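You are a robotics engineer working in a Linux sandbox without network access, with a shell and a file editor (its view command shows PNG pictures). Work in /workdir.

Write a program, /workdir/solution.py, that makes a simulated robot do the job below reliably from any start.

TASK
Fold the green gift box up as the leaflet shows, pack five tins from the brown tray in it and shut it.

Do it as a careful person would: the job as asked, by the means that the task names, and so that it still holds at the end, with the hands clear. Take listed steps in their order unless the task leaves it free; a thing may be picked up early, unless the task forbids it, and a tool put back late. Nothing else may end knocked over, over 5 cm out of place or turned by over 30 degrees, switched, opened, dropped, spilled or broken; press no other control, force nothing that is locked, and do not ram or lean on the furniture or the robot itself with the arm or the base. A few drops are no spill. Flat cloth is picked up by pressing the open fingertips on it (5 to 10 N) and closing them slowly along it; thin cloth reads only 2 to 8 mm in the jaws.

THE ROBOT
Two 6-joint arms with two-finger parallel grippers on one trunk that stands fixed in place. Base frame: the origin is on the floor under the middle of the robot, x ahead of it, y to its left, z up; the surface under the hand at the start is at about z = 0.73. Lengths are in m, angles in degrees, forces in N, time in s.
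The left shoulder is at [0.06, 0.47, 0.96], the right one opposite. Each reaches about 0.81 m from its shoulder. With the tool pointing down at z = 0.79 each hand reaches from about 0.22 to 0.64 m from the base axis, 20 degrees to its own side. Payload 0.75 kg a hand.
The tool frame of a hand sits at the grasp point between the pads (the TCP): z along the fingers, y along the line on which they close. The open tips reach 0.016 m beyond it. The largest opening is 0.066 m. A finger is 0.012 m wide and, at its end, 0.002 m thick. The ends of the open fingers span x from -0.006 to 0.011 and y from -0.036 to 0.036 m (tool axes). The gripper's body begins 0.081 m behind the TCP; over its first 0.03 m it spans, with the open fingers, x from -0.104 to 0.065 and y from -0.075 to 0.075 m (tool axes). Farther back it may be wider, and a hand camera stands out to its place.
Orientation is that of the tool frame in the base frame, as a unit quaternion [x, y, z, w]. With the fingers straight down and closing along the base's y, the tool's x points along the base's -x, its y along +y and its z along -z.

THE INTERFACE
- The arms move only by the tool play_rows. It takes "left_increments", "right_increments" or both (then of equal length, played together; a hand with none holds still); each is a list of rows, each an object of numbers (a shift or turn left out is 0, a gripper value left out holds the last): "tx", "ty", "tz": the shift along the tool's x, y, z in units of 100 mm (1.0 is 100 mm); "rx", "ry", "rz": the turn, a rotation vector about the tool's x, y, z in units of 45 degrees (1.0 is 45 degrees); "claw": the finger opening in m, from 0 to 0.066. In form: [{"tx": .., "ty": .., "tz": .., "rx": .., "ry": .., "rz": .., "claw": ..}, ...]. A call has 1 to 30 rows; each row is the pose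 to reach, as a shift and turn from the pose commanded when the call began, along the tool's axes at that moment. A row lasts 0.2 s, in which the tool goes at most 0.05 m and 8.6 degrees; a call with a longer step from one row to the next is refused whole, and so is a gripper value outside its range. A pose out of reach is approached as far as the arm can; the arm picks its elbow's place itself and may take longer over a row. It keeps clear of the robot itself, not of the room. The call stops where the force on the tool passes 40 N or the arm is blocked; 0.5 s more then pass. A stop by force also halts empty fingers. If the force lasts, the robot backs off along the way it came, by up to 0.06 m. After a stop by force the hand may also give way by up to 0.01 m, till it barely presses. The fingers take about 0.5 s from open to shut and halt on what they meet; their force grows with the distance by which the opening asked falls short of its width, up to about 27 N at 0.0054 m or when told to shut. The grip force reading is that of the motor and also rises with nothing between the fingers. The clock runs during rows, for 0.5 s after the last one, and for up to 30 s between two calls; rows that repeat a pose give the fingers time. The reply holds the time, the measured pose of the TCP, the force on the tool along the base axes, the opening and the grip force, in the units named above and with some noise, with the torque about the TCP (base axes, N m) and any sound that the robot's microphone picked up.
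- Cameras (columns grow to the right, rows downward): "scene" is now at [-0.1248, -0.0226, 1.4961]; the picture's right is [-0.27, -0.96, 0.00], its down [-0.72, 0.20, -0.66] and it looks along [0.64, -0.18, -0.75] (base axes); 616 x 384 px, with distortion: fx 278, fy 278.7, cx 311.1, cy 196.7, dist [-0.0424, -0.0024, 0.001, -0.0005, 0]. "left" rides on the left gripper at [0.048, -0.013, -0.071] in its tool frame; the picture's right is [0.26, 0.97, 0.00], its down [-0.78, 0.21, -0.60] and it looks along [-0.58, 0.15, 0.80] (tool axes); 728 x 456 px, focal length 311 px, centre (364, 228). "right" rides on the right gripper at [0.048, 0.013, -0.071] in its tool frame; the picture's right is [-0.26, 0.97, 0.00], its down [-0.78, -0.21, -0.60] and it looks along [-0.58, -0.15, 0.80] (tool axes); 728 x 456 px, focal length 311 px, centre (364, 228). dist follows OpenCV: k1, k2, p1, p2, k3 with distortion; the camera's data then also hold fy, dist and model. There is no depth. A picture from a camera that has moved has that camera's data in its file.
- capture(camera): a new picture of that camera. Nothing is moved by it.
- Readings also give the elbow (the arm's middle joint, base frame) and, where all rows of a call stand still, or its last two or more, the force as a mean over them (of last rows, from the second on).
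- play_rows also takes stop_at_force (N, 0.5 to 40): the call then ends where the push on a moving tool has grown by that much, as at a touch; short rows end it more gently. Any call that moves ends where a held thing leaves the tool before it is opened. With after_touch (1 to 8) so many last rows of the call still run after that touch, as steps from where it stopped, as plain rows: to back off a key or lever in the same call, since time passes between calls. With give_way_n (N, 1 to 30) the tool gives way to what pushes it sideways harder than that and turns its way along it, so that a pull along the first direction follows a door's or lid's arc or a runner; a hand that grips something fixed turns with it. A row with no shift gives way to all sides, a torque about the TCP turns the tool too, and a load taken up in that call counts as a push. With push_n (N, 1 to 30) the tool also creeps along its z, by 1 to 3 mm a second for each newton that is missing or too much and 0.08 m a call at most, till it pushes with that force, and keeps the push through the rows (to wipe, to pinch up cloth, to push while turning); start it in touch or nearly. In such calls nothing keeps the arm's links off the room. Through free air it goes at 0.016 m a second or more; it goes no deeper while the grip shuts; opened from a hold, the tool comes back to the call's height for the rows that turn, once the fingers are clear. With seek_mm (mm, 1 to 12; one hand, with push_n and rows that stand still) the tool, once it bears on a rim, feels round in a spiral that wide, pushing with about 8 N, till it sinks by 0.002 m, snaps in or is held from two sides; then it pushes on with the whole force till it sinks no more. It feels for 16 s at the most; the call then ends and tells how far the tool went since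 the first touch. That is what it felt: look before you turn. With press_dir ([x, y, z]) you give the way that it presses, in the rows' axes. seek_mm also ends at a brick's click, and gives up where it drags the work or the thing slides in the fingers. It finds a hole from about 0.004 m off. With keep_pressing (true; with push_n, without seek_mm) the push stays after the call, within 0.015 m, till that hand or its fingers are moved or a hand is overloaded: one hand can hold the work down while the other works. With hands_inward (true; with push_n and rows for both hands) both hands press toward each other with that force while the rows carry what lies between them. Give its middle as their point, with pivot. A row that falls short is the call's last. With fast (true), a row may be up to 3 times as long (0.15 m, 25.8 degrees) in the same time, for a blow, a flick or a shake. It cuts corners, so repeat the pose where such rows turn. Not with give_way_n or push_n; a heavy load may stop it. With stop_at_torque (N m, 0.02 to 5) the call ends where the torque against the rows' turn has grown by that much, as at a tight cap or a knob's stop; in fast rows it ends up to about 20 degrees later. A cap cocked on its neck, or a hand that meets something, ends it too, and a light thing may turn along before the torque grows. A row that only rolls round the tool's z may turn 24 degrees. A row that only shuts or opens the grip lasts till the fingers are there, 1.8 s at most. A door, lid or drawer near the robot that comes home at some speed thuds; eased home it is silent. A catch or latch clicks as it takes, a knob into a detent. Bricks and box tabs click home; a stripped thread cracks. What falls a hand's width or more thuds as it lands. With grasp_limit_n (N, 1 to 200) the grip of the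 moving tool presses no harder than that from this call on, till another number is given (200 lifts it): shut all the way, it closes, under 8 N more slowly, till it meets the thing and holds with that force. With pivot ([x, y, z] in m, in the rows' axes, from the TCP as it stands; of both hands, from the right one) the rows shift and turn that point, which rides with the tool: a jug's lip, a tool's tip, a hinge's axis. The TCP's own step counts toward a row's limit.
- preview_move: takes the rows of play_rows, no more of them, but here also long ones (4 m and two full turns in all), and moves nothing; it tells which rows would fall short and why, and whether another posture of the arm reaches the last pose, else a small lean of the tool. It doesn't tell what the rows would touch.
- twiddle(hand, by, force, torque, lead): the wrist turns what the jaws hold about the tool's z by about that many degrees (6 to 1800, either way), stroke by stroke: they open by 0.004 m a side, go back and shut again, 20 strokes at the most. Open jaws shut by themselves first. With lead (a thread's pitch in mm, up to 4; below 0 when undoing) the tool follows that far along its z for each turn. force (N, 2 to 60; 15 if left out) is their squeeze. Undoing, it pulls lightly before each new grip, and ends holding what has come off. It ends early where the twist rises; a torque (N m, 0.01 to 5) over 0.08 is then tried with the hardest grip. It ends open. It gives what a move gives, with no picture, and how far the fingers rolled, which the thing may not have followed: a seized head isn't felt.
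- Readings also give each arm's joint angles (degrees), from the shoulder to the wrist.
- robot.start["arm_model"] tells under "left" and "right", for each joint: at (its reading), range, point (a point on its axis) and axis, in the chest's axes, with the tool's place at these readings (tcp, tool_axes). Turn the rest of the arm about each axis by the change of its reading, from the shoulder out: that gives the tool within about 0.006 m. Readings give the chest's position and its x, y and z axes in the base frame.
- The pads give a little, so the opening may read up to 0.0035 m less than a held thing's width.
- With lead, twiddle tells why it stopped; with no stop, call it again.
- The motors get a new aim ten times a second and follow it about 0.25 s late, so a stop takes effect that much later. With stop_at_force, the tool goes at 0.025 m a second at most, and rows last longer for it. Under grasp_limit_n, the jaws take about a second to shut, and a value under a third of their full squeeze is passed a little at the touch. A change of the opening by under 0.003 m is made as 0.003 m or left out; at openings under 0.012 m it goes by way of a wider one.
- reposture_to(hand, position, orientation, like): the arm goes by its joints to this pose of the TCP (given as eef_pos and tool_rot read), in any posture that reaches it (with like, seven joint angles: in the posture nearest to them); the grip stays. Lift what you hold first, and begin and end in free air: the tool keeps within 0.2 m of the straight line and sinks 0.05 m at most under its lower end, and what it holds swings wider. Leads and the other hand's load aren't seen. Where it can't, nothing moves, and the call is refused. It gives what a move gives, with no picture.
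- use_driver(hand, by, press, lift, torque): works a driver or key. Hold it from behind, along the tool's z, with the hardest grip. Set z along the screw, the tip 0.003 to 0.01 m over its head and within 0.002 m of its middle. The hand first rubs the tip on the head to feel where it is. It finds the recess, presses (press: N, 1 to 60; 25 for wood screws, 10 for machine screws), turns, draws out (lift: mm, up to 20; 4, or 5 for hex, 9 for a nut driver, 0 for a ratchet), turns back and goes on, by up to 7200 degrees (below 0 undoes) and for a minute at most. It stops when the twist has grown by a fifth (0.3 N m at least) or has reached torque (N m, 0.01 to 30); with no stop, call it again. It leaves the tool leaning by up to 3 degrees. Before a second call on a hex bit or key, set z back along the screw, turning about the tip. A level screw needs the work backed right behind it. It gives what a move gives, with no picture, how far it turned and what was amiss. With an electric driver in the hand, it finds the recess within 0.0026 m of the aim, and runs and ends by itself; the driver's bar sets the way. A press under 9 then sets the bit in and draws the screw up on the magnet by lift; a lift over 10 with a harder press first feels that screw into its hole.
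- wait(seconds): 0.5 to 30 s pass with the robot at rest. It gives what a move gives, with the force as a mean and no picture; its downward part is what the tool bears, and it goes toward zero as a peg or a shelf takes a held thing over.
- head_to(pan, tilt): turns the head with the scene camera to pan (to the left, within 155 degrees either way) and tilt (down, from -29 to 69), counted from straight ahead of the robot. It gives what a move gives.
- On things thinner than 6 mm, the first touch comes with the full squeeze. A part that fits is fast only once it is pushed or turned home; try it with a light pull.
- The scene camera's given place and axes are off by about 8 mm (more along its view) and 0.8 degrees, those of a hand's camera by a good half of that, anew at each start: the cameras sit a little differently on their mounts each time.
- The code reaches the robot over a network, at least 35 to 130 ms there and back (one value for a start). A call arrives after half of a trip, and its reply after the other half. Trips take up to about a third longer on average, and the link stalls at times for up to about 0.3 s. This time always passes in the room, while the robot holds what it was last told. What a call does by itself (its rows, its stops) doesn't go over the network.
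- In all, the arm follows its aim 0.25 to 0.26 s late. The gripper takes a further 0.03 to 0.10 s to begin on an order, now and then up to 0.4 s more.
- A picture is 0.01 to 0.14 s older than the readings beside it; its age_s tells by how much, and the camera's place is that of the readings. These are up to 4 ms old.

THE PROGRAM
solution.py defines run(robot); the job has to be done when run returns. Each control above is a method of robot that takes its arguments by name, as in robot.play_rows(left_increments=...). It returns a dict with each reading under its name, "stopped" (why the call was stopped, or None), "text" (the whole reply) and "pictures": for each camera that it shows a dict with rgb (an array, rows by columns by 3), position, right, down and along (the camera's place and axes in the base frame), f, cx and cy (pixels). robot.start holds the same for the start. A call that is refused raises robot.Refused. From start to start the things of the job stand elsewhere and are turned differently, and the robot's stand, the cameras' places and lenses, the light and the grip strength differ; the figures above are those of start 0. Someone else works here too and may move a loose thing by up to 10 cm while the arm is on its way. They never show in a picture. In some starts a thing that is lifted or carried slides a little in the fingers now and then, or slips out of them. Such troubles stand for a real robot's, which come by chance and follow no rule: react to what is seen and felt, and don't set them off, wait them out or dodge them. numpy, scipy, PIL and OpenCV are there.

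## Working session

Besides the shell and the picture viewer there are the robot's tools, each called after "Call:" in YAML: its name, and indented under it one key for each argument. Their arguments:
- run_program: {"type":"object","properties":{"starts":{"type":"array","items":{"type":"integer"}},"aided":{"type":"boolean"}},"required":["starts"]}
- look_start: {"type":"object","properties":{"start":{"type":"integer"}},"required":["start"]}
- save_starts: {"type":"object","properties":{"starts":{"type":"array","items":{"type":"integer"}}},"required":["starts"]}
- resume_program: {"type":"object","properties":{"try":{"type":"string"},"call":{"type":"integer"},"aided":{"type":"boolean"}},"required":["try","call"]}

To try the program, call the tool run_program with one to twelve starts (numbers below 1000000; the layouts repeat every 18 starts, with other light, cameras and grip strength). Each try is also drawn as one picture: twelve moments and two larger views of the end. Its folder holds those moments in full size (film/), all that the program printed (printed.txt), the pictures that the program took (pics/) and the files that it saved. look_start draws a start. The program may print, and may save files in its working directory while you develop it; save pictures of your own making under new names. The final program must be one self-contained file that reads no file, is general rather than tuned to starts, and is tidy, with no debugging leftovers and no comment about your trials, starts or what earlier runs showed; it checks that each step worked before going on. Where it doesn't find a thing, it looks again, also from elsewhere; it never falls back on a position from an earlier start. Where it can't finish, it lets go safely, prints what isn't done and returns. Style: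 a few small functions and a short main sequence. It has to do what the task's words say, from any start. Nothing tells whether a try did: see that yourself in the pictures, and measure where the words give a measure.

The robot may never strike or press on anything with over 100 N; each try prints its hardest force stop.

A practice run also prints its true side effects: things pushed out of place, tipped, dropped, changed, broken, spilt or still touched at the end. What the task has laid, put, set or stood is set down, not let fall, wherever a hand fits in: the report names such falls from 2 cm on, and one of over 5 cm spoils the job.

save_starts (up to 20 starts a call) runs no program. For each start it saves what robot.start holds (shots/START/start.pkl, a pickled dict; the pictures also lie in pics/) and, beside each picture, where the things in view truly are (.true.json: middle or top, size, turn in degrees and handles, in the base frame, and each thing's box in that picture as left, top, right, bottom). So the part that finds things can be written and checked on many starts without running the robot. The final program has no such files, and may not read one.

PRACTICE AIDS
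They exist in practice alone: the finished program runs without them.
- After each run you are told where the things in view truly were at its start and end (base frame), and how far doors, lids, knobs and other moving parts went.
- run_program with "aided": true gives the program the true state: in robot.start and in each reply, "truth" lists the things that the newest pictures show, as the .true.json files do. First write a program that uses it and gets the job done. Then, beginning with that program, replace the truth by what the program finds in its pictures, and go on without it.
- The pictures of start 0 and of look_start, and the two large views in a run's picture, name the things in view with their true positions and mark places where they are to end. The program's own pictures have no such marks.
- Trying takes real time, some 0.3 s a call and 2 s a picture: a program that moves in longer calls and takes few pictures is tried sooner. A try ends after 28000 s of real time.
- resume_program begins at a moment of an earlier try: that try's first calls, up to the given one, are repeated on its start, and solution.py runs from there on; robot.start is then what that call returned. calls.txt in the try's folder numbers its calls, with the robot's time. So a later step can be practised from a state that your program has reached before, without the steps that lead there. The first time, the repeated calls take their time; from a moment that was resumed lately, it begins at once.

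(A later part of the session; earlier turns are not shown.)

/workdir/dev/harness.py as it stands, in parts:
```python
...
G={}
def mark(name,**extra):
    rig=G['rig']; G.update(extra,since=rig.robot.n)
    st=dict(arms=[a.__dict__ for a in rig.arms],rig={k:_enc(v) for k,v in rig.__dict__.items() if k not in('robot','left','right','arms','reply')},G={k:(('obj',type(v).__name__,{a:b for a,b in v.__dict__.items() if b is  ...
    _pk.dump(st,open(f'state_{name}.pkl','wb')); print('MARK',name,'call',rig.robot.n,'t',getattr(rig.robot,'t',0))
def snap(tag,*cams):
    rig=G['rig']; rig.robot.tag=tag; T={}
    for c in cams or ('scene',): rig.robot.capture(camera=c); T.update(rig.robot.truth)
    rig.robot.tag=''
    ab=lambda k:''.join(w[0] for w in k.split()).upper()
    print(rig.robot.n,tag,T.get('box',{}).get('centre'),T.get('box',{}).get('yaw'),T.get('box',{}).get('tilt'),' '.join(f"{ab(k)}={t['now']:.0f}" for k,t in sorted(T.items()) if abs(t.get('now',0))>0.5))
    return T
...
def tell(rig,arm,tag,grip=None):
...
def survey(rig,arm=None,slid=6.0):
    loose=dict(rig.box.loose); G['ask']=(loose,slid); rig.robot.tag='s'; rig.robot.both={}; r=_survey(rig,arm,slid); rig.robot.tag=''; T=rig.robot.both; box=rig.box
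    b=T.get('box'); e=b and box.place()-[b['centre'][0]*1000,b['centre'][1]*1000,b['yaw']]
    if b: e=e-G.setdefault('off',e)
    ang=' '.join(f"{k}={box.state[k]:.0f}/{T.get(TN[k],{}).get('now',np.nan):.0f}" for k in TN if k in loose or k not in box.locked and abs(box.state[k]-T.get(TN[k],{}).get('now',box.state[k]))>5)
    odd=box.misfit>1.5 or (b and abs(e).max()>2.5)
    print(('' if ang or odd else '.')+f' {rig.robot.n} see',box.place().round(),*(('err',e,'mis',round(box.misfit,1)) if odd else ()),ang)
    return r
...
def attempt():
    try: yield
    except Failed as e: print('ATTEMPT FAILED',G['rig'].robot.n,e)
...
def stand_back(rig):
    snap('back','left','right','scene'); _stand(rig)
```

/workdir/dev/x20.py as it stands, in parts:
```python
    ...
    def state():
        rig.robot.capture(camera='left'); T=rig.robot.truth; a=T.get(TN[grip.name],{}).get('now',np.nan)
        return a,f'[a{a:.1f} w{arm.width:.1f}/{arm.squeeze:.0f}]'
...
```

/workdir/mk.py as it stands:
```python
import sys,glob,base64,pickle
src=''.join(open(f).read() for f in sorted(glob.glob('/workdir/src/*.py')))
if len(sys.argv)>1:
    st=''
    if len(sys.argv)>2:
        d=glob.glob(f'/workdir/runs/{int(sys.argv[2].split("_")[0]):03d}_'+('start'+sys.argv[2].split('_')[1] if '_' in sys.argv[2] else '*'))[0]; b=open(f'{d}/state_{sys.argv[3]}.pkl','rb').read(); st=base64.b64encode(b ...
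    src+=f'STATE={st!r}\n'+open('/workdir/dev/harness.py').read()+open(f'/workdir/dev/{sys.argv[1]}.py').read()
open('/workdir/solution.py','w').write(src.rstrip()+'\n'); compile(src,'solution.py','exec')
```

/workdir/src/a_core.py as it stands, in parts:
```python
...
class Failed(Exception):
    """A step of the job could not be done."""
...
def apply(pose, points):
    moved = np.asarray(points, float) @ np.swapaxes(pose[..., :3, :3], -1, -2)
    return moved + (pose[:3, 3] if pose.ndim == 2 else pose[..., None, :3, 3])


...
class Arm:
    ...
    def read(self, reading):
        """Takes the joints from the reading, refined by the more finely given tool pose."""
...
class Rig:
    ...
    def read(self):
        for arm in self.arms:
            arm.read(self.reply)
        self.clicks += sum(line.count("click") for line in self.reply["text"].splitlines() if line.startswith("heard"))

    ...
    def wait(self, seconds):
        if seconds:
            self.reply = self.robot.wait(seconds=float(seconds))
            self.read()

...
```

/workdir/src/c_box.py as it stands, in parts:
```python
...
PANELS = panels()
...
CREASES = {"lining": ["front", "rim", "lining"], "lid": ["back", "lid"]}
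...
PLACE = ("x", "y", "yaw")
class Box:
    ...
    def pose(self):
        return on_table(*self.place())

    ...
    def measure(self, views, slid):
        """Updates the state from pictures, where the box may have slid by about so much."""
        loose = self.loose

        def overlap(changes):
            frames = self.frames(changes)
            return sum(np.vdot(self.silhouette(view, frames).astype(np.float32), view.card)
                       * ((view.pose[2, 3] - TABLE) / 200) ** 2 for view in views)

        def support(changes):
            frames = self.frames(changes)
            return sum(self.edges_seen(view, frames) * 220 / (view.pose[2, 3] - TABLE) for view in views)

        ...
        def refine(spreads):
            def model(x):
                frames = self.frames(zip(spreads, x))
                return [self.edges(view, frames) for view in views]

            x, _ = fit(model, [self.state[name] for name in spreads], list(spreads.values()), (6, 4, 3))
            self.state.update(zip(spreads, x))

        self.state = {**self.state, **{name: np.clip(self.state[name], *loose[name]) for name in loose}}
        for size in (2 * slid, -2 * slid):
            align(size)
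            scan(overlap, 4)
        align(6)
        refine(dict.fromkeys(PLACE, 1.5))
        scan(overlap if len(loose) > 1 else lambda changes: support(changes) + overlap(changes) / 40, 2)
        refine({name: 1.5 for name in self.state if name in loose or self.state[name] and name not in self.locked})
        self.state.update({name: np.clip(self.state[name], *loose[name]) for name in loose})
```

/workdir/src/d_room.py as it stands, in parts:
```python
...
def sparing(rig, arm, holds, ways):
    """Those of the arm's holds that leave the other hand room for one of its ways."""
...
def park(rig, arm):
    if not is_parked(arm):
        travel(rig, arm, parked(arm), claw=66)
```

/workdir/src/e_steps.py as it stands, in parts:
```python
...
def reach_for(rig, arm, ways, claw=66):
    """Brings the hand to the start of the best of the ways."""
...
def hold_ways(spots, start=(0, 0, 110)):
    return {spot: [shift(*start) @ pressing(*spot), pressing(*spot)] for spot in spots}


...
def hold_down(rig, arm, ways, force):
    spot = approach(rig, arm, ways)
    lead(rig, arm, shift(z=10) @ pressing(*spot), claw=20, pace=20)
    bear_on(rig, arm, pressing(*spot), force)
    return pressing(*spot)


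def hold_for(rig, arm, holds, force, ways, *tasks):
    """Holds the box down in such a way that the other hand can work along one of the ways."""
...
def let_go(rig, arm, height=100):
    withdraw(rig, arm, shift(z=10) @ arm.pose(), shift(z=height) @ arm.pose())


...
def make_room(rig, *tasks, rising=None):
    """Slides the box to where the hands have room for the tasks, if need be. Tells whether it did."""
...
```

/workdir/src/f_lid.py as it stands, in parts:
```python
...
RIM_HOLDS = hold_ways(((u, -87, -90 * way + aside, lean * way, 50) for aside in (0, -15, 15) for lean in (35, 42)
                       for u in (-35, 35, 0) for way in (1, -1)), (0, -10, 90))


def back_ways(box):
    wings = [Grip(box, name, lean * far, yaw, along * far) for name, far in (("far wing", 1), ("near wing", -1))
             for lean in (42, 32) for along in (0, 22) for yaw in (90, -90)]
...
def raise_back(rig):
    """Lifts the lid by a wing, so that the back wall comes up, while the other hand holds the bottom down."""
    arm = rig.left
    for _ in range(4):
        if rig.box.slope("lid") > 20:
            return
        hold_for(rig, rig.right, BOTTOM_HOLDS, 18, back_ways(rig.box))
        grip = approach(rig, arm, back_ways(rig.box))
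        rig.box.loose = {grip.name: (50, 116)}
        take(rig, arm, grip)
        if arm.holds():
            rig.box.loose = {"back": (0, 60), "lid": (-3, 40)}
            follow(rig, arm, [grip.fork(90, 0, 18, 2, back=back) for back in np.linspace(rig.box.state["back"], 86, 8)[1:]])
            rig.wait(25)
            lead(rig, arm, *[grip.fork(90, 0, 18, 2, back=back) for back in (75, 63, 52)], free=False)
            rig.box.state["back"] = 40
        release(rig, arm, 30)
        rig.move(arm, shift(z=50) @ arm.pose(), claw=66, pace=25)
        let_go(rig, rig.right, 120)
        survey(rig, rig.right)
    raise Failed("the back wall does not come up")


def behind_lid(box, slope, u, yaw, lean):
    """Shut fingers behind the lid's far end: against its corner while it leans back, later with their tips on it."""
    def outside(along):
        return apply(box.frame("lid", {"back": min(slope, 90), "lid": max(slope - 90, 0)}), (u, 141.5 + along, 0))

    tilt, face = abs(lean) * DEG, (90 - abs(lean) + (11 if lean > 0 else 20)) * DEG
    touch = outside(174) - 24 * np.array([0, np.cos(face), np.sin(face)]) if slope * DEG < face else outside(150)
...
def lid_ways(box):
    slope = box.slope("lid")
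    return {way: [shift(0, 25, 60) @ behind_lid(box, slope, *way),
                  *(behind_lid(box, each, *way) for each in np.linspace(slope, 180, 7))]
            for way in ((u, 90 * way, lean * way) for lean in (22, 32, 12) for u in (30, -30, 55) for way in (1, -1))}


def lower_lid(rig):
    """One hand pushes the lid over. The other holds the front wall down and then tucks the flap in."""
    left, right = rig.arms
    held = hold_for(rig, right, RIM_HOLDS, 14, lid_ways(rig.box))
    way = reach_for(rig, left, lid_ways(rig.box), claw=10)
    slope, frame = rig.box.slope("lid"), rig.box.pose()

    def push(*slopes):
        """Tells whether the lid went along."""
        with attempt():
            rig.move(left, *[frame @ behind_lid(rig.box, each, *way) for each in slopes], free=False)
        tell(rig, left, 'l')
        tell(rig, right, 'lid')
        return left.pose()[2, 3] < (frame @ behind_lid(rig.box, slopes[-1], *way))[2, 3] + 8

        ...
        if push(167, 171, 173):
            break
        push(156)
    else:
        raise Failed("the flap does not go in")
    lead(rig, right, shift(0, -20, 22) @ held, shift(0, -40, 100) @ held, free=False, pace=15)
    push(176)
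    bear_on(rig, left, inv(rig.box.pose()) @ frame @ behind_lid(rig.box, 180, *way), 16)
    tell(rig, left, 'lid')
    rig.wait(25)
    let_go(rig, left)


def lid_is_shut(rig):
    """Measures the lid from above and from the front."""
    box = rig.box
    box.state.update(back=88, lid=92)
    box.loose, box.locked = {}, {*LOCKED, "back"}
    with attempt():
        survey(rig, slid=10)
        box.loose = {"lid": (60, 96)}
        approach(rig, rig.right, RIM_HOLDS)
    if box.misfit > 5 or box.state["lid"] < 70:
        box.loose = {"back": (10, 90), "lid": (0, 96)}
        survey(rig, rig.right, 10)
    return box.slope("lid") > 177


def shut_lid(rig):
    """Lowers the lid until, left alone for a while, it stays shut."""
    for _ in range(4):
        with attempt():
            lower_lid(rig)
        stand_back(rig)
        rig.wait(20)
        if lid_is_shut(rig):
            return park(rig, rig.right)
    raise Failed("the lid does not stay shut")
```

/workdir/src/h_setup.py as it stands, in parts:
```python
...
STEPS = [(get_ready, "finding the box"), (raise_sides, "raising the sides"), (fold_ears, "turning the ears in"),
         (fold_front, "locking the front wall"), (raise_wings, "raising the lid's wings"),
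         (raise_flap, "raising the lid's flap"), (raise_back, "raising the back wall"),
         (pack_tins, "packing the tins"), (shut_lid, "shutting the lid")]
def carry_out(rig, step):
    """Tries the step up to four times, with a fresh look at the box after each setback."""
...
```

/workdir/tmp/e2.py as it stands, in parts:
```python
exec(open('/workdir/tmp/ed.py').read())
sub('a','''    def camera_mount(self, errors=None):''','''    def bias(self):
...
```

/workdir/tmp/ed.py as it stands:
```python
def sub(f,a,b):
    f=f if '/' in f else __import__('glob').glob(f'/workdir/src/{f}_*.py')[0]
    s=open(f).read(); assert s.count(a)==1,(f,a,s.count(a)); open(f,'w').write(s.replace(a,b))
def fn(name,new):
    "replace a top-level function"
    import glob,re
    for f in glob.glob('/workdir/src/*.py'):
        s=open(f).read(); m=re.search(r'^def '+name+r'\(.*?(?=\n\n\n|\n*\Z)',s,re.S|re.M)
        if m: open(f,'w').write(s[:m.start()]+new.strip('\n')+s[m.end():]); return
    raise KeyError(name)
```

```bash
cd /workdir; grep -v '^\. choose' runs/073_start131/printed.txt | cut -c1-170 | head -95 | tail -62
```

```text
. 625 see [317. 130. -36.] 
. tins [[217.0, -142.0], [161.0, -184.0], [-32.0, 43.0], [-0.0, 4.0], [29.0, 45.0]]
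.   tin [ 160.8 -184.4    6. ] [[-3. -1.  0.]]
.   tin [ 159.3 -184.9    6. ] [[-0.8 -0.6  0. ]]
.  637 tin    [165, -164, 20, -3, 3, 1] w 40.6 g 28.9 F [-2 -3  0] 
. 640 see [317. 131. -36.] 
.  645 put    [49, -32, 16, -1, 1, 1] w 40.6 g 28.4 F [2 3 8] 
. 649 see [317. 130. -37.] 
. tins [[217.0, -143.0], [32.0, -39.0], [-32.0, 42.0], [-0.0, 4.0], [29.0, 45.0]]
.   tin [ 216.9 -142.8    6. ] [[-2.   1.5  0. ]]
.   tin [ 215.9 -142.     6. ] [[-0.6 -0.4  0. ]]
.  661 tin    [229, -124, 22, -3, 5, 3] w 40.3 g 29.6 F [6 4 0] 
 664 see [319. 133. -36.] err [2.2 3.7 2.6] mis 0.9 far back ear=89/84
.  670 put    [-16, -29, 18, -4, 3, 2] w 40.3 g 29.1 F [-1  1  7] 
 674 see [323. 138. -37.] err [6.4 8.7 1.7] mis 0.6 lid=6/-1 flap=88/81
. tins [[32.0, -49.0], [-32.0, 32.0], [-31.0, -48.0], [29.0, 35.0], [0.0, -2.0]]
MARK tins call 674 t 1231.5
 675 see [326. 141. -38.] err [ 8.5 11.2  1.2] mis 0.7 lid=8/-1 flap=88/81
 678 see [321. 136. -38.] err [3.9 6.8 0.9] mis 2.5 back=39/33 near back ear=91/84 far back ear=93/84
.  685 l      [-35, -35, 129, 0, 1, -2] w 10.4 g 0.1 F [1 1 4] 
.  685 lid    [23, -86, 55, -2, -2, 0] w 20.3 g 0.2 F [-2 -2 14] 
.  687 l      [-36, -52, 100, -1, 1, -1] w 10.4 g 0.1 F [ 1 -1  6] 
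.  687 lid    [22, -113, 75, -3, 4, 5] w 20.0 g 0.1 F [ 3 10 -5] 
ATTEMPT FAILED 689 the box does not look as it should
ATTEMPT FAILED 689 sabotage
692 back [0.327, 0.134, 0.731] -37.0 0 BW=34 FW=89 IW=90 LBE=84 LS=89 RBE=84 RS=89 WT=89
ATTEMPT FAILED 700 the box does not look as it should
 702 see [326. 141. -38.] err [ 8.4 11.6 -0.4] mis 0.7 back=23/nan lid=24/-1 near back ear=91/84 near wing=95/90 far wing=92/86
 705 see [317. 132. -38.] err [0.2 2.5 0.2] mis 0.8 far back ear=92/84
.  712 l      [-25, -33, 130, 0, 4, -1] w 9.6 g 0.0 F [1 1 3] 
.  712 lid    [24, -86, 56, -2, -2, 0] w 20.0 g 0.1 F [ 0 -1 15] 
.  714 l      [-24, -50, 100, 1, 3, -1] w 9.6 g 0.1 F [1 0 5] 
.  714 lid    [24, -112, 75, -2, 4, 5] w 20.0 g 0.0 F [ 3 11 -5] 
 716 see [314. 131. -37.] err [-2.1  1.3  0.3] mis 2.3 lid=71/71
.  721 l      [-32, -56, 73, 1, 3, -1] w 9.6 g 0.1 F [2 1 4] 
.  721 lid    [26, -75, 71, 0, 1, -1] w 20.0 g 0.0 F [-3 -8  4] 
.  723 l      [-33, -57, 66, 0, 2, 0] w 9.6 g 0.0 F [ 2 -1  4] 
.  723 lid    [24, -124, 160, -1, 0, 4] w 20.0 g 0.2 F [ 3 10 -3] 
ATTEMPT FAILED 723 sabotage
726 back [0.33, 0.14, 0.731] -34.0 0 FW=89 IW=90 LLW=90 LS=89 L=88 LF=91 RS=89 WT=89
 734 see [323. 136. -32.] err [2.7 0.8 3.2] mis 0.9 
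 737 see [319. 137. -34.] lid=87/87 flap=81/91
 740 see [320. 137. -34.] flap=81/91
ATTEMPT FAILED 744 the left arm: stopped in row 18 (left hand): the force on the tool passed its limit at 48 N (the readings are from after the stop); the commanded pose 
747 back [0.313, 0.096, 0.731] -33.0 0 BW=54 FW=89 LBE=87 LLW=90 LS=89 L=55 LF=82 RLW=86 RS=89 WT=89
ATTEMPT FAILED 755 the box does not look as it should
 757 see [306. 100. -33.] err [3.  8.1 1.3] mis 1.8 back=62/nan lid=45/53
 760 see [307. 101. -33.] err [3.5 9.1 0.3] mis 1.4 lid=44/53
ATTEMPT FAILED 766 the left arm: stopped in row 22 (left hand): the force on the tool passed its limit at 42 N (the readings are from after the stop); the commanded pose 
.  766 l      [-14, 19, 174, 0, 0, 0] w 10.4 g 0.0 F [0 0 2] 
.  766 lid    [27, -86, 56, 0, 0, 0] w 20.6 g 0.5 F [ 0 -2  2] 
ATTEMPT FAILED 768 the left arm: stopped in row 14 (left hand): the force on the tool passed its limit at 40 N (the readings are from after the stop); the commanded pose 
.  768 l      [1, -31, 128, 0, 0, 0] w 13.3 g 0.2 F [ 0  0 -2] 
.  768 lid    [24, -113, 71, 0, 0, 0] w 20.3 g 0.0 F [ 0 -1 -2] 
ATTEMPT FAILED 770 the box does not look as it should
ATTEMPT FAILED 777 the left arm: stopped in row 7 (left hand): the force on the tool passed its limit at 40 N (the readings are from after the stop); the commanded pose i
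.  777 l      [9, -25, 127, 0, 0, 0] w 13.3 g 0.1 F [1 0 1] 
.  777 lid    [31, -78, 67, 0, 0, 0] w 20.3 g 0.1 F [-1 -4  0] 
.  778 l      [-6, -26, 119, 17, 20, 4] w 14.2 g 2.3 F [8 4 9] 
.  778 lid    [29, -79, 66, -3, -1, 0] w 20.3 g 0.1 F [-2 -5 -1] 
.  780 l      [-10, -40, 112, 14, 13, 11] w 12.8 g 0.0 F [ 2 10 20] 
.  780 lid    [24, -112, 72, -1, 4, 2] w 20.3 g 0.1 F [ 3  9 -5] 
```

```bash
cd /workdir; sed -n '/^ 554 see/,$p' runs/072_start131/printed.txt | grep -v 'tin\|put' | cut -c1-170 | head -70
```

```text
 554 see [317. 130. -37.] rim=84/89 back=25/nan lid=1/-1
MARK back call 554 t 1037.0
 555 see [317. 130. -36.] err [0.4 1.3 1.8] mis [2.1] rim=84/89
 558 see [317. 129. -36.] lid=4/-1
. choose right 460 (120, 90, -44) room 4.0 [  68.   32. -100.]
 573 see [317. 130. -36.] rim=84/89 lining=96/90
 583 see [318. 130. -36.] lid=4/-1 flap=87/81
. choose left 153 (0, 60, -15) room 23.0 [  8.  57. -29.]
 594 see [317. 129. -35.] err [-0.1  0.8  2.6] mis [1.] rim=84/89 lining=96/90 back=32/27
 601 see [317. 130. -36.] flap=87/81
. choose right 92 (120, 105, -27) room 10.0 [ 29.  44. -66.]
 610 see [317. 131. -35.] err [0.2 2.4 2.7] mis [1.4] rim=84/89 back=34/27
 620 see [317. 130. -35.] flap=87/81 near back ear=88/83
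. choose right 72 (150, 105, -15) room 18.0 [ 18.  53. -84.]
 635 see [319. 130. -35.] err [1.5 1.1 3.2] mis [1.3] rim=84/89 back=35/27 near back ear=89/83
 645 see [318. 131. -35.] flap=87/81 near back ear=89/83
. choose right 158 (120, 105, -27) room 16.0 [ 35.  39. -77.]
 660 see [321. 131. -34.] err [4.3 2.9 3.9] mis [1.] rim=84/89 back=37/27 near back ear=90/83
 670 see [318. 131. -36.] flap=88/81 near back ear=90/83
 671 see [319. 132. -36.] err [1.6 3.  2.2] mis [0.7] flap=90/81 near back ear=91/83 far wing=91/86
. choose right 0 (35, -87, 75, -35, 50) room 12.0 [-31.  34.  52.]
 674 see [318. 132. -37.] err [0.5 3.3 0.4] mis [1.] rim=84/89 near back ear=89/83 far back ear=89/84
. choose left 8 (-30, 90, 32) room 25.0 [-24.  89. -44.]
.  681 l      [-34, -33, 130, 0, 4, -1] w 9.3 g 0.0 F [1 1 4] 
.  681 lid    [25, -84, 56, 0, 0, 0] w 20.0 g 0.0 F [-1  0 12] 
.  683 l      [-35, -50, 101, 0, 3, -1] w 9.3 g 0.0 F [0 2 4] 
.  683 lid    [23, -112, 76, -2, 4, 6] w 20.0 g 0.1 F [ 3 11 -5] 
 685 see [315. 130. -37.] err [-1.6  1.7  0.8] mis [2.1] rim=84/89 lid=67/71
.  690 l      [-34, -56, 74, 1, 3, 0] w 9.6 g 0.0 F [1 0 5] 
.  690 lid    [27, -75, 71, 1, 0, -1] w 20.0 g 0.0 F [-2 -8  1] 
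.  692 l      [-34, -57, 67, 1, 2, 1] w 9.3 g 0.1 F [ 1 -1  5] 
.  692 lid    [24, -121, 163, -1, 3, 7] w 20.0 g 0.0 F [ 4 10 -3] 
.  694 lid    [-37, -56, 49, -2, 4, -7] w 9.3 g 0.0 F [ 4 -4 11] 
699 back [0.331, 0.14, 0.731] -34.0 0 BW=88 FW=89 IW=90 LLW=90 LS=90 L=94 LF=86 RLW=88 RS=90 WT=89
 707 see [321. 139. -34.] back=88/88 lid=92/nan
. choose right 17 (0, -87, 75, -35, 50) room 14.0 [-31.  36.  53.]
 710 see [320. 138. -34.] lining=96/90 back=86/88 lid=93/94
MARK lid call 711 t 1338.3
712 end None None None BW=88
                                                                                                                                                                          
```

```bash
cd /workdir; cp -r src old/src12; cat > tmp/e1.py <<'EOF'
exec(open('/workdir/tmp/ed.py').read())
sub('c','''        refine({name: 1.5 for name in self.state if name in loose or self.state[name] and name not in self.locked})
''','''        folded = [name for name in PANELS if self.state[name] and name not in self.locked and len(views) > 1]
        refine(dict.fromkeys([*PLACE, *loose, *folded], 1.5))
''')
sub('c','''        """Updates the state from pictures, where the box may have slid by about so much."""''',
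'''        """Updates the state from pictures, where the box may have slid by about so much.

        Creases that are not loose are corrected only where there is a second view.
        """''')
sub('f','''{"back": (0, 60), "lid": (-3, 40)}''','''{"back": (0, 60)}''')
sub('f','''    def outside(along):
        return apply(box.frame("lid", {"back": min(slope, 90), "lid": max(slope - 90, 0)}), (u, 141.5 + along, 0))
''','''    def outside(along):
        back = min(slope - box.state["lid"], 90)
        return apply(box.frame("lid", {"back": back, "lid": slope - back}), (u, 141.5 + along, 0))
''')
sub('f','''    slope = box.slope("lid")
    return {way''','''    slope = box.slope("lid") - RUN_UP
    return {way''')
sub('f','''(0, -10, 90))
''','''(0, -10, 90))
LID_HOLDS = hold_ways((0, -50, yaw, lean, 50) for lean in (0, 20, -20) for yaw in range(0, 360, 45))
# The hand that pushes the lid over starts so many degrees behind it.
RUN_UP = 7
''')
sub('f','''    left, right = rig.arms
    held = hold_for(rig, right, RIM_HOLDS, 14, lid_ways(rig.box))
    way = reach_for(rig, left, lid_ways(rig.box), claw=10)
    slope, frame = rig.box.slope("lid"), rig.box.pose()
''','''    left, right = rig.arms
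    held = hold_rim(rig)
    way = reach_for(rig, left, lid_ways(rig.box), claw=10)
    slope, frame = rig.box.slope("lid") - RUN_UP, rig.box.pose()
''')
sub('f','''def lower_lid(rig):''','''def hold_rim(rig):
    """Holds the front wall down, after a look from there at how far the lid is open."""
    box = rig.box
    if box.slope("lid") < 70 and make_room(rig, (rig.right, RIM_HOLDS), (rig.left, lid_ways(box))):
        park(rig, rig.left)
    box.loose = {name: (0, 90) for name in CREASES["lid"] if box.state[name]}
    return hold_down(rig, rig.right, sparing(rig, rig.right, RIM_HOLDS, lid_ways(box)), 14)


def lower_lid(rig):''')
sub('f','''    tell(rig, left, 'lid')
    rig.wait(25)
    let_go(rig, left)
''','''    tell(rig, left, 'lid')
''')
sub('f','''        box.loose = {"back": (10, 90), "lid": (0, 96)}
        survey(rig, rig.right, 10)
    return''','''        box.loose = {"back": (10, 90), "lid": (0, 96)}
        survey(rig, rig.right, 10)
    park(rig, rig.right)
    return''')
fn('shut_lid','''
def shut_lid(rig):
    """Lowers the lid and keeps it pressed down for a while. Then it has to stay shut by itself."""
    with attempt():
        if rig.box.slope("lid") < 169:
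            lower_lid(rig)
        else:
            hold_down(rig, rig.left, LID_HOLDS, 16)
        rig.wait(25)
        let_go(rig, rig.left)
    stand_back(rig)
    rig.wait(20)
    if not lid_is_shut(rig):
        raise Failed("the lid does not stay shut")
''')
EOF
python3 tmp/e1.py; cat > dev/lidtest.py <<'EOF'
_lower=lower_lid
def lower_lid(rig):
    G['k']=k=G.get('k',0)+1
    global follow,bear_on
    f,b=follow,bear_on
    def no(*a,**kw): raise Failed('sabotage')
    if k==1: follow=no
    if k==2: bear_on=lambda rig,arm,*a,**kw: no() if arm is rig.left else b(rig,arm,*a,**kw)
    try: _lower(rig)
    finally: follow,bear_on=f,b
def experiment(rig):
    for i,(step,name) in enumerate(STEPS):
        if i<G.get('next',0): continue
        if not carry_out(rig,step): print('NOT DONE',name); break
        mark(step.__name__.split('_')[1],next=i+1)
    snap('end')
EOF
python3 mk.py lidtest 72_131 flap; grep -n "locked" src/*.py
```

```text
resume 072_start131 518
src/c_box.py:49:    Those that the front wall's tabs hold are locked.
src/c_box.py:55:        self.locked = set()
src/c_box.py:191:        folded = [name for name in PANELS if self.state[name] and name not in self.locked and len(views) > 1]
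src/e_steps.py:535:    box.locked = set(LOCKED)
src/f_lid.py:111:    box.loose, box.locked = {}, {*LOCKED, "back"}
```

Call:
resume_program:
  try: "072_start131"
  call: 518
  aided: true

```text
start 131: the program ran to its end; ended at 1452 s after 237 calls; force stops 0; side effects: none; picture: runs/074_start131/film.png
truly, at the start (base frame, m): green gift box middle [0.356, 0.345, 0.731], turned 27.0 degrees; tin middle [0.418, 0.015, 0.749], turned 20.0 degrees; green gift box inside top [0.355, 0.346, 0.733], turned 27.0 degrees; tin middle [0.382, -0.047, 0.749], turned -30.0 degrees; tin middle [0.418, -0.109, 0.749], turned -55.0 degrees; tin middle [0.346, -0.11, 0.749], turned -80.0 degrees; tin middle [0.454, -0.047, 0.749], turned -5.0 degrees; brown tray middle [0.409, -0.063, 0.737], turned -30.0 degrees; green gift box right front ear middle [0.508, 0.289, 0.731], turned to -0.0 degrees (shut 90.0, open 0.0); green gift box right side middle [0.456, 0.395, 0.731], turned to 0.0 degrees (shut 90.0, open 0.0); green gift box front wall middle [0.408, 0.24, 0.731], turned to -0.0 degrees (shut 90.0, open 0.0); green gift box wall top middle [0.421, 0.215, 0.731], turned to -0.0 degrees (shut 90.0, open 0.0); green gift box inner wall middle [0.433, 0.19, 0.731], turned to 0.0 degrees (shut 90.0, open 0.0); gift box leaflet middle [0.698, 0.223, 0.863], turned -96.0 degrees; green gift box right back ear middle [0.404, 0.498, 0.731], turned to 0.0 degrees (shut 90.0, open 0.0); green gift box left front ear middle [0.309, 0.19, 0.731], turned to -0.0 degrees (shut 90.0, open 0.0)
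truly, at the end (base frame, m): green gift box inside top [0.331, 0.141, 0.733], turned -36.0 degrees; green gift box left back ear middle [0.335, 0.245, 0.757], turned to 89.4 degrees (shut 90.0, open 0.0); green gift box back wall middle [0.385, 0.214, 0.757], turned to 87.6 degrees (shut 90.0, open 0.0)
truly, parts that move: green gift box right front ear turns from 90 (shut) to 0 (open) degrees: -0 at the start, -0 to 89.6 on the way, 89.6 at the end; green gift box right side turns from 90 (shut) to 0 (open) degrees: 0 at the start, 0 to 89.6 on the way, 89.6 at the end; green gift box front wall turns from 90 (shut) to 0 (open) degrees: -0 at the start, -0 to 90.5 on the way, 89.4 at the end; green gift box wall top turns from 90 (shut) to 0 (open) degrees: -0 at the start, -0 to 89.1 on the way, 88.9 at the end; green gift box inner wall turns from 90 (shut) to 0 (open) degrees: 0 at the start, 0 to 90.3 on the way, 90.3 at the end; green gift box right back ear turns from 90 (shut) to 0 (open) degrees: 0 at the start, 0 to 89 on the way, 86.2 at the end; green gift box left front ear turns from 90 (shut) to 0 (open) degrees: -0 at the start, -0 to -0 on the way, -0 at the end; green gift box lid flap turns from 90 (shut) to 0 (open) degrees: 81.1 at the start, 81 to 107.8 on the way, 85.2 at the end
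                                                                                                                                                                                                                                                                                                                                                                                                                                                                                                                                                                                                                                                                                                                                                                                                                                                                                                                                                                                                                                                                                                                                                                                                                                                                                                                                                                                                                                                                                                                                                                                                                                                                                                                                                                                                                                                                                                                                                                                                                                                                                                                                                                                                                                                                                                                                                                                                                                                                                                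                                                                                                  .
```

```bash
cd /workdir; grep -v '^\. choose\|  tin\| tin  ' runs/074_start131/printed.txt | cut -c1-170 | head -90
```

```text
. 519 see [374. 272. -18.] 
SLIDE [373.8 271.9 -18. ] -> [314.2 129.7 -38.8]
. 522 see [373. 272. -18.] 
.  523 in     [[-6.8, 34.8], [10.3, 35.0]] w 17.1 g 0.0 F [ 0 -1  4] 
. 529 see [317. 132. -39.] 
. 533 see [317. 132. -39.] 
. 539 see [317. 132. -39.] 
.  540 in     [[-4.4, 28.5], [12.7, 28.3]] w 17.1 g 0.0 F [0 1 4] 
 555 see [317. 130. -39.] back=32/nan
MARK back call 555 t 1048.7
 556 see [317. 130. -38.] err [0.2 0.8 1.4] mis 1.5 
. 559 see [317. 129. -38.] 
. tins [[222.0, -134.0], [146.0, -36.0], [167.0, -178.0], [153.0, -104.0], [211.0, -62.0]]
. 569 see [318. 131. -38.] 
.  572 put    [18, 61, 16, 0, 1, 1] w 40.6 g 29.0 F [0 0 9] 
. 576 see [317. 129. -38.] 
. tins [[222.0, -133.0], [167.0, -178.0], [153.0, -104.0], [211.0, -62.0], [30.0, 46.0]]
. 588 see [318. 130. -38.] 
.  591 put    [-47, 56, 16, 0, 0, 1] w 40.3 g 29.0 F [-1  0  8] 
. 595 see [317. 129. -38.] 
. tins [[166.0, -178.0], [222.0, -133.0], [210.0, -62.0], [30.0, 46.0], [-32.0, 45.0]]
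. 607 see [317. 130. -38.] 
.  613 put    [17, 11, 17, -2, 0, 1] w 40.3 g 29.1 F [ -7 -16   6] 
. 617 see [317. 129. -38.] 
. tins [[222.0, -133.0], [166.0, -178.0], [-32.0, 44.0], [-0.0, 2.0], [30.0, 46.0]]
. 629 see [316. 130. -39.] 
.  633 put    [49, -33, 17, -1, 0, 2] w 40.3 g 29.7 F [-3 -6  8] 
. 637 see [317. 130. -38.] 
. tins [[221.0, -135.0], [-32.0, 44.0], [-0.0, 1.0], [30.0, -42.0], [30.0, 45.0]]
 652 see [315. 130. -39.] err [-2.6  0.7  1. ] mis 0.8 
.  658 put    [-16, -30, 17, -3, 1, 1] w 40.3 g 28.9 F [-3 -8  4] 
 662 see [324. 138. -39.] err [6.2 8.5 0.8] mis 0.7 
. tins [[-32.0, 32.0], [30.0, -53.0], [29.0, 35.0], [-33.0, -52.0], [-1.0, -11.0]]
MARK tins call 662 t 1216.9
 663 see [325. 139. -39.] err [7.2 9.6 0.7] mis 0.8 
 666 see [317. 131. -39.] back=33/33
.  673 l      [-24, -33, 129, 1, 4, -1] w 9.6 g 0.0 F [1 1 3] 
.  673 lid    [25, -85, 56, -1, -1, 0] w 19.7 g 0.0 F [ 0 -2 14] 
.  675 l      [-23, -50, 101, 2, 4, 0] w 9.6 g 0.0 F [2 1 4] 
.  675 lid    [24, -112, 75, -2, 4, 5] w 19.7 g 0.2 F [ 3 10 -5] 
 677 see [314. 130. -39.] err [-2.7  1.8  0.9] mis 3.1 lid=68/71 near back ear=84/90
ATTEMPT FAILED 677 sabotage
680 back [0.327, 0.133, 0.731] -39.0 0 BW=90 FW=89 LLW=90 LS=89 L=71 LF=81 RLW=87 RS=89 WT=89
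ATTEMPT FAILED 688 the box does not look as it should
 690 see [324. 138. -42.] err [ 7.2  9.1 -1.8] mis 2.0 back=20/nan lid=68/37
Setback: the lid does not stay shut
693 back [0.327, 0.133, 0.731] -39.0 0 LBE=86 LLW=90 L=37 LF=81
 694 see [325. 139. -42.] err [ 8.3 10.1 -2.1] mis 2.0 lid=68/37
 697 see [316. 131. -39.] back=43/nan lid=43/37
.  704 l      [-34, -35, 130, 0, 2, 0] w 9.0 g 0.0 F [1 1 4] 
.  704 lid    [21, -86, 55, -4, -2, 0] w 19.7 g 0.0 F [-2 -4 12] 
.  706 l      [-34, -51, 102, 0, 3, 0] w 9.0 g 0.1 F [1 0 4] 
.  706 lid    [25, -112, 75, -1, 4, 5] w 19.7 g 0.1 F [ 3 10 -5] 
 708 see [314. 130. -39.] err [-3.1  0.9  1. ] mis 3.2 lid=70/71
.  713 l      [-33, -58, 73, 0, 2, -1] w 9.3 g 0.5 F [0 1 5] 
.  713 lid    [27, -74, 71, 2, 1, -1] w 19.7 g 0.1 F [-2 -4  2] 
.  715 l      [-33, -60, 65, 0, 1, -1] w 9.0 g 0.0 F [1 1 4] 
.  715 lid    [25, -122, 159, 0, 2, 3] w 19.7 g 0.1 F [ 4 10 -5] 
ATTEMPT FAILED 715 sabotage
718 back [0.331, 0.139, 0.731] -36.0 0 FW=89 IW=90 LLW=90 LS=89 L=88 LF=91 RS=89 WT=89
. 726 see [324. 136. -34.] 
 729 see [320. 136. -36.] lid=87/88 flap=79/90
Setback: the lid does not stay shut
733 back None None None LBE=89
. 734 see [320. 135. -36.] 
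 737 see [319. 135. -36.] flap=79/90
745 back None None None BW=88 FW=89 IW=90 LBE=89 LLW=90 LS=90 L=94 LF=85 RS=90 WT=89
. 750 see [321. 138. -36.] 
 753 see [321. 138. -37.] lid=91/94 flap=79/85
MARK lid call 754 t 1452.1
755 end None None None BW=88 LBE=89
                                                                                                                                                                          
```

```bash
cd /workdir; cat tmp/m.py; cat dev/lib.py; cat tmp/reg.py; ls runs/074_start131 | grep -E 'v06(37|52|62|63)'
```

```text
import sys,glob,cv2,numpy as np
# usage: m.py cols scale run:call ...
ims=[]
for a in sys.argv[3:]:
    r,ns=a.split(':')
    for n in ns.split(','):
        fs=sorted(glob.glob(f'/workdir/runs/{r}/v{int(n):04d}_*.jpg')) if n.isdigit() else sorted(glob.glob(f'/workdir/runs/{r}/v*{n.split("#")[0]}*.jpg'))[int(n.split('#')[1]):][:1]
        for f in fs:
            im=cv2.imread(f)
            if im.shape[1]>700: im=np.ascontiguousarray(im[::-1,::-1])
            im=cv2.resize(im,(728,456)); cv2.putText(im,r+' '+f.split('/')[-1][:-4],(5,20),0,0.7,(0,255,255),2); ims.append(im)
c,sc=int(sys.argv[1]),float(sys.argv[2])
ims=[cv2.resize(i,None,fx=sc,fy=sc,interpolation=cv2.INTER_AREA) for i in ims]; ims+=[ims[0]*0]*(-len(ims)%c)
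cv2.imwrite('/workdir/tmp/a.jpg',np.vstack([np.hstack(ims[i:i+c]) for i in range(0,len(ims),c)]))
import glob,pickle,json
exec(''.join(open(f).read() for f in sorted(glob.glob('/workdir/src/*.py'))))
np.set_printoptions(suppress=True,linewidth=200,precision=1)
def start(s): return pickle.load(open(f'/workdir/shots/{s}/start.pkl','rb'))
def things(s):
    T={}
    for f in glob.glob(f'/workdir/shots/{s}/pics/*.true.json'):
        for t in json.load(open(f))['things']:
            if t['name']=='tin': T.setdefault('tins',set()).add(tuple(t['centre']))
            else: T.setdefault(t['name'],t)
    return T
TN={'front':'front wall','rim':'wall top','lining':'inner wall','back':'back wall','lid':'lid','flap':'lid flap'}
for _a,_b in(('near','left'),('far','right')):
    for _n in('side','front ear','back ear'): TN[f'{_a} {_n}']=f'{_b} {_n}'
    TN[f'{_a} wing']=f'{_b} lid wing'
BIAS=np.zeros(3)
def pics(run):
    d=glob.glob(f'/workdir/runs/{run}*')[0]; out={}
    for name,cam,pose,truth,arms,state,ask in pickle.load(open(d+'/pics.pkl','rb')):
        T={t['name'].replace('green gift box','').strip() or 'box':t for t in truth or []}
        def load(name=name,cam=cam,pose=pose):
            v=View({**cam,'rgb':cv2.imread(f'{d}/{name}.jpg')[...,::-1]}); v.pose=pose
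            if 'scene' in name: v.hide(PLATE-BIAS)
            return v
        out[int(name[1:5])]=dict(name=name,load=load,T=T,truth=truth,arms=arms,state=state,ask=ask)
    return out
def mkbox(state,T=None,off=(-4,-2,0)):
    b=Box((0,0,0)); b.state.update(state)
    if T:
        if 'box' in T: b.state.update(x=T['box']['centre'][0]*1000+off[0],y=T['box']['centre'][1]*1000+off[1],yaw=T['box']['yaw']+off[2])
        b.state.update({k:T[TN[k]]['now'] for k in TN if TN[k] in T})
    return b
def overlay(view,*boxes,text=''):
    im=np.ascontiguousarray(view.rgb.astype(np.uint8)[...,::-1])
    for b,c in zip(boxes,((0,0,255),(255,255,0),(255,0,255))):
        for n,f in b.frames().items():
            cv2.polylines(im,[(view.project(apply(f,edge_points(PANELS[n][1],4)[0]))*16).astype(np.int32)],True,c,1,cv2.LINE_AA,4)
    if im.shape[1]>700: im=np.ascontiguousarray(im[::-1,::-1])
    im=cv2.resize(im,(728,456)); cv2.putText(im,text,(5,18),0,0.6,(0,255,255),2); return im
def montage(ims,cols=3,sc=0.66):
    ims=[cv2.resize(i,None,fx=sc,fy=sc,interpolation=cv2.INTER_AREA) for i in ims]; ims+=[ims[0]*0]*(-len(ims)%cols)
    cv2.imwrite('/workdir/tmp/a.jpg',np.vstack([np.hstack(ims[i:i+cols]) for i in range(0,len(ims),cols)]))
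import sys,os
os.environ['OMP_NUM_THREADS']=os.environ['OPENBLAS_NUM_THREADS']='1'
exec(open('/workdir/dev/lib.py').read())
cv2.setNumThreads(1)
def one(d):
    g=glob.glob; glob.glob=lambda p:[d]; P=pics(''); glob.glob=g; out=[]
    for n,p in P.items():
        if p['ask'] and len(p['ask'][0])==1 and 'scene' not in p['name'] and n+1 in P:
            (name,rng),=p['ask'][0].items(); T={**p['T'],**P[n+1]['T']}
            later=[j for j in P if j>n+1]
            if TN[name] not in T or not later or not rng[0]-1<=T[TN[name]]['now']<=rng[1]+2: continue
            b=mkbox(p['state']); b.loose=p['ask'][0]; b.locked=LOCKED if b.state['front']>85 else {}
            vs=[P[k]['load']() for k in (n,n+1)]; b.measure(vs,p['ask'][1])
            out.append((d.split('/')[-1],n,name,round(T[TN[name]]['now']),round(P[min(later)]['state'][name]),round(b.state[name]),round(b.mismatch(vs),1)))
    return out
from multiprocessing import Pool
R=sum(Pool(2).map(one,sum((glob.glob(f'/workdir/runs/{a}') for a in sys.argv[1:]),[]),1),[])
pickle.dump(R,open('/workdir/tmp/reg.pkl','wb'))
print(len(R),'old>4:',sum(abs(r[3]-r[4])>4 for r in R),'new>4:',sum(abs(r[3]-r[5])>4 for r in R))
for r in R:
    if abs(r[3]-r[5])>4: print(*r,end=' | ')
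v0637_scene_s.jpg
v0652_scene_s.jpg
v0662_scene_s.jpg
v0663_scene_s.jpg
```

```bash
cd /workdir; cat src/b_vision.py
```

```text
# ---------------------------------------------------------------- pictures

class View:
    """A picture with its camera."""

    def __init__(self, picture):
        self.rgb = cv2.GaussianBlur(np.asarray(picture["rgb"], np.float32), (0, 0), 0.8)
        self.pose = shift(*np.multiply(picture["position"], 1000))
        self.pose[:3, :3] = Rotation.from_matrix(np.c_[picture["right"], picture["down"], picture["along"]]).as_matrix()
        self.focal = np.array([picture["f"], picture.get("fy", picture["f"])])
        self.centre = np.array([picture["cx"], picture["cy"]]) - 0.5
        self.dist = np.array(picture.get("dist", np.zeros(5)), float)
        r, g, b = self.rgb.transpose(2, 0, 1)
        self.green = np.min([(g - r) / (g + r + 12) / 0.13 - 0.3, (g - b) / (g + b + 12) / 0.04 + 0.3, g / 20 - 1], 0).clip(0, 1)
        self.red = np.clip((r - 1.5 * g + 0.5 * b - 22) / 16, 0, 1)
        # For or against card at each pixel; a dark hand or a red tin may hide it.
        self.vote = self.green - (1 - self.green) * np.clip((r - 70) / 30, 0, 1) * (1 - cv2.dilate(self.red, None, iterations=2))
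        self.card = self.vote[::2, ::2].copy()

    def project(self, points, pose=None):
        local = apply(inv(self.pose if pose is None else pose), points)
        flat = np.clip(local[..., :2] / np.maximum(local[..., 2:], 1), -1.5, 1.5)
        square = (flat**2).sum(-1, keepdims=True)
        k1, k2, p1, p2, k3 = self.dist
        radial = 1 + square * (k1 + square * (k2 + square * k3)) + 2 * (flat @ [p2, p1])[..., None]
        return (flat * radial + square * [p2, p1]) * self.focal + self.centre

    def hide(self, outline):
        """Leaves out what lies within the outline."""
        for image in (self.rgb, self.green, self.vote):
            cv2.fillPoly(image, [self.project(outline).round().astype(np.int32)], 0)
        self.card = self.vote[::2, ::2].copy()

    def sample(self, image, pixels):
        return map_coordinates(image, [pixels[..., 1], pixels[..., 0]], order=1, cval=np.nan)

    def from_above(self, image, xs, ys, z):
        """The image as a map of the level plane at height z; rows go with x and columns with y."""
        pixels = self.project(np.stack(np.meshgrid(xs, ys, [z], indexing="ij"), -1)[:, :, 0]).astype(np.float32)
        return cv2.remap(image.astype(np.float32), pixels[..., 0], pixels[..., 1], cv2.INTER_LINEAR)

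    def find_edges(self, points, along, reach, pose=None, dark=False):
        """Looks across the given edges for the border of the green card, or of a dark finger.

        The card lies to the right of the way along. Gives which were found, their pixels and their normals.
        """
        pixels = self.project(points, pose)
        normals = (self.project(points + along * 0.1, pose) - pixels)[:, ::-1] * [-1, 1]
        normals /= norm(normals, axis=1, keepdims=True) + 1e-12
        offsets = np.arange(-reach - 3, reach + 3.1, 0.5)
        lines = pixels[:, None] + normals[:, None] * offsets[:, None]
        r, g, green = (self.sample(image, lines) for image in (self.rgb[..., 0], self.rgb[..., 1], self.green))
        if dark:
            rise, fits = np.gradient(g, axis=1), g[:, 10:] > 1.3 * g[:, :-10]
        else:
            rise = np.gradient(r - g, axis=1)
            fits = (green[:, :-10] > 0.6) & (green[:, 10:] < 0.35) & (r[:, 10:] > 1.2 * r[:, :-10])
        rise = np.nan_to_num(rise).clip(0)
        score = rise[:, 5:-5] * fits * np.exp(-0.5 * (offsets[5:-5] / reach) ** 2)
        weights = rise**2 * (abs(offsets - offsets[5:-5][score.argmax(1), None]) < 2.6) + 1e-12
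        offset = weights @ offsets / weights.sum(1) + 0.2
        return score.max(1) > 0.5, pixels + normals * offset[:, None], normals


def fit(model, guess, spread, reaches, start=None):
    """Adjusts parameters until the model's edges lie on those in the pictures.

    model(parameters) lists (view, camera pose, edge points, edge directions, dark).
    Gives the parameters and, for each entry of that list, which points were found close by.
    """
    guess, spread = np.asarray(guess, float), np.asarray(spread, float)
    x = np.zeros(len(guess)) if start is None else (start - guess) / spread

    def misses(x):
        return [((view.project(points, pose) - pixels) * normals).sum(1)
                for (view, pose, points, _, _), (_, pixels, normals) in zip(model(guess + x * spread), found)]

    for reach in reaches:
        found = [view.find_edges(points, along() if callable(along) else along, reach, pose, dark)
                 for view, pose, points, along, dark in model(guess + x * spread)]
        seen = np.concatenate([each[0] for each in found])
        miss = np.concatenate(misses(x))[seen]
        slopes = np.array([(np.concatenate(misses(x + 1e-3 * e))[seen] - miss) / 1e-3 for e in np.eye(len(x))])
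        step = np.zeros(len(x))
        for scale in reach * np.array([1, 0.5, 0.3, 0.2, 0.2, 0.2]):
            weighted = slopes / (1 + ((miss + step @ slopes) / scale) ** 2) / max(1, reach / 4) ** 2
            step = -np.linalg.solve(weighted @ slopes.T + np.eye(len(x)), weighted @ miss + x)
        x = x + step
    return guess + x * spread, [each[0] & (abs(miss) < 1.2) for each, miss in zip(found, misses(x))]


def edge_points(corners, gap=4.0, closed=True):
    """Points along the longer sides of a polygon, with the sides' directions."""
    corners = np.asarray(corners, float)
    points, along = [np.zeros((0, 3))], [np.zeros((0, 3))]
    for a, b in list(zip(corners, np.roll(corners, -1, 0)))[:None if closed else -1]:
        length = norm(b - a)
        if length > 9:
            points.append(a + np.linspace(2.5, length - 2.5, int(length / gap))[:, None] * (b - a) / length)
            along.append(np.tile((b - a) / length, (len(points[-1]), 1)))
    return np.vstack(points), np.vstack(along)


def join(parts):
    return tuple(np.vstack(each) for each in zip(*parts))


def mirrored(half):
    return half + [(-u, v) for u, v in half[::-1]]


# The flat blank, from the middle of its bottom: u across it, v towards the lid.
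CARD = 3.0
OUTLINE = mirrored([(30, -196), (31, -199), (64, -199), (65, -196), (80.4, -196), (83.3, -148.5), (89, -148),
                    (124, -148), (134, -128), (134, -89), (136, -89), (136, 89), (134, 89), (134, 125), (124, 145),
                    (90, 145), (82.9, 146.3), (99.1, 154.8), (112.4, 171.9), (123.5, 193.2), (123.5, 290.8),
                    (82.8, 306.7), (82.3, 314), (76.8, 314), (65.2, 355.2)])
SLOTS = [[(u, -83), (u + 36, -83), (u + 36, -87.3), (u, -87.3)] for u in (30, -66)]
BLANK_EDGES = join(edge_points([(u, v, CARD) for u, v in polygon]) for polygon in (OUTLINE, *SLOTS))
FINGER = np.array([(-19.4, 36.9, -40), (-5, 32.85, 0), (5, 32.85, 0), (5, 35, 0), (11, 48.1, -30)])
FINGER_EDGES = join(edge_points(corners, 1.5, closed=False) for corners in (FINGER[::-1], FINGER * [1, -1, 1]))


def on_table(x, y, yaw):
    """The pose, or poses, of something that lies on the table."""
    c, s = np.cos(yaw * DEG), np.sin(yaw * DEG)
    cells = np.broadcast_arrays(c, -s, 0, x, s, c, 0, y, 0, 0, 1, TABLE, 0, 0, 0, 1)
    return np.stack(cells, -1).reshape(*np.shape(yaw), 4, 4)


def search_blank(view):
    """Rough x, y and yaw of the flat blank, and the share of it that shows."""
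    cell = 5.0
    xs, ys = np.arange(-250, 1050, cell), np.arange(-800, 1000, cell)
    chart = view.from_above(view.vote, xs, ys, TABLE + CARD)
    best = (0, None)
    for yaw in range(-180, 180, 3):
        corners = apply(turn(z=yaw), [(u, v, 0) for u, v in OUTLINE])[:, 1::-1] / cell + 80
        shape = cv2.fillPoly(np.zeros((161, 161), np.float32), [corners.round().astype(np.int32)], 1)
        scores = cv2.matchTemplate(chart, 2 * shape - cv2.dilate(shape, np.ones((9, 9))), cv2.TM_CCORR) / shape.sum()
        i, j = np.unravel_index(scores.argmax(), scores.shape)
        best = max(best, (scores[i, j], (xs[i + 80], ys[j + 80], yaw)), key=lambda each: each[0])
    return best[::-1]


def find_blank(rig):
    """Finds the blank with the head's camera; the first time, that camera's errors too."""
    view = rig.look()
    place, share = search_blank(view)
    if share < 0.5:
        return None

    def model(x):
        return [(view, inv(on_table(*x[:3])) @ view.pose @ nudge(x[3:]), *BLANK_EDGES, False)]

    spread = np.full(6, 0.001) if rig.head_errors.any() else (5, 5, 10, 0.6, 0.6, 0.6)
    x, _ = fit(model, np.r_[place, np.zeros(6)], (50, 50, 20, *spread), (10, 6, 4, 3, 3, 3))
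    rig.head_errors += x[3:]
    return x[:3]


def calibrate(arm, shots, place):
    """Fits the arm's errors to its pictures of the blank and of its own open fingers."""
    fingers = View({**shots[0][2], "rgb": np.mean([view.rgb for _, view, _ in shots], 0)})

    def tips(x):
        return [(fingers, arm.camera_mount(np.r_[np.zeros(20), x]), *FINGER_EDGES, True)]

    def model(errors):
        mount = arm.camera_mount(errors)
        return tips(errors[20:]) + [(view, inv(on_table(*place)) @ arm.pose(q, errors) @ mount, *BLANK_EDGES, False)
                                    for q, view, _ in shots]

    mount, _ = fit(tips, np.zeros(6), ARM_SPREAD[20:], (70, 70, 50, 30, 20, 10, 5))
    arm.errors, found = fit(model, np.zeros(len(ARM_SPREAD)), ARM_SPREAD, (60, 50, 35, 20, 12, 6, 4, 3),
                            np.r_[np.zeros(20), mount])
    return [int(each.sum()) for each in found]
```

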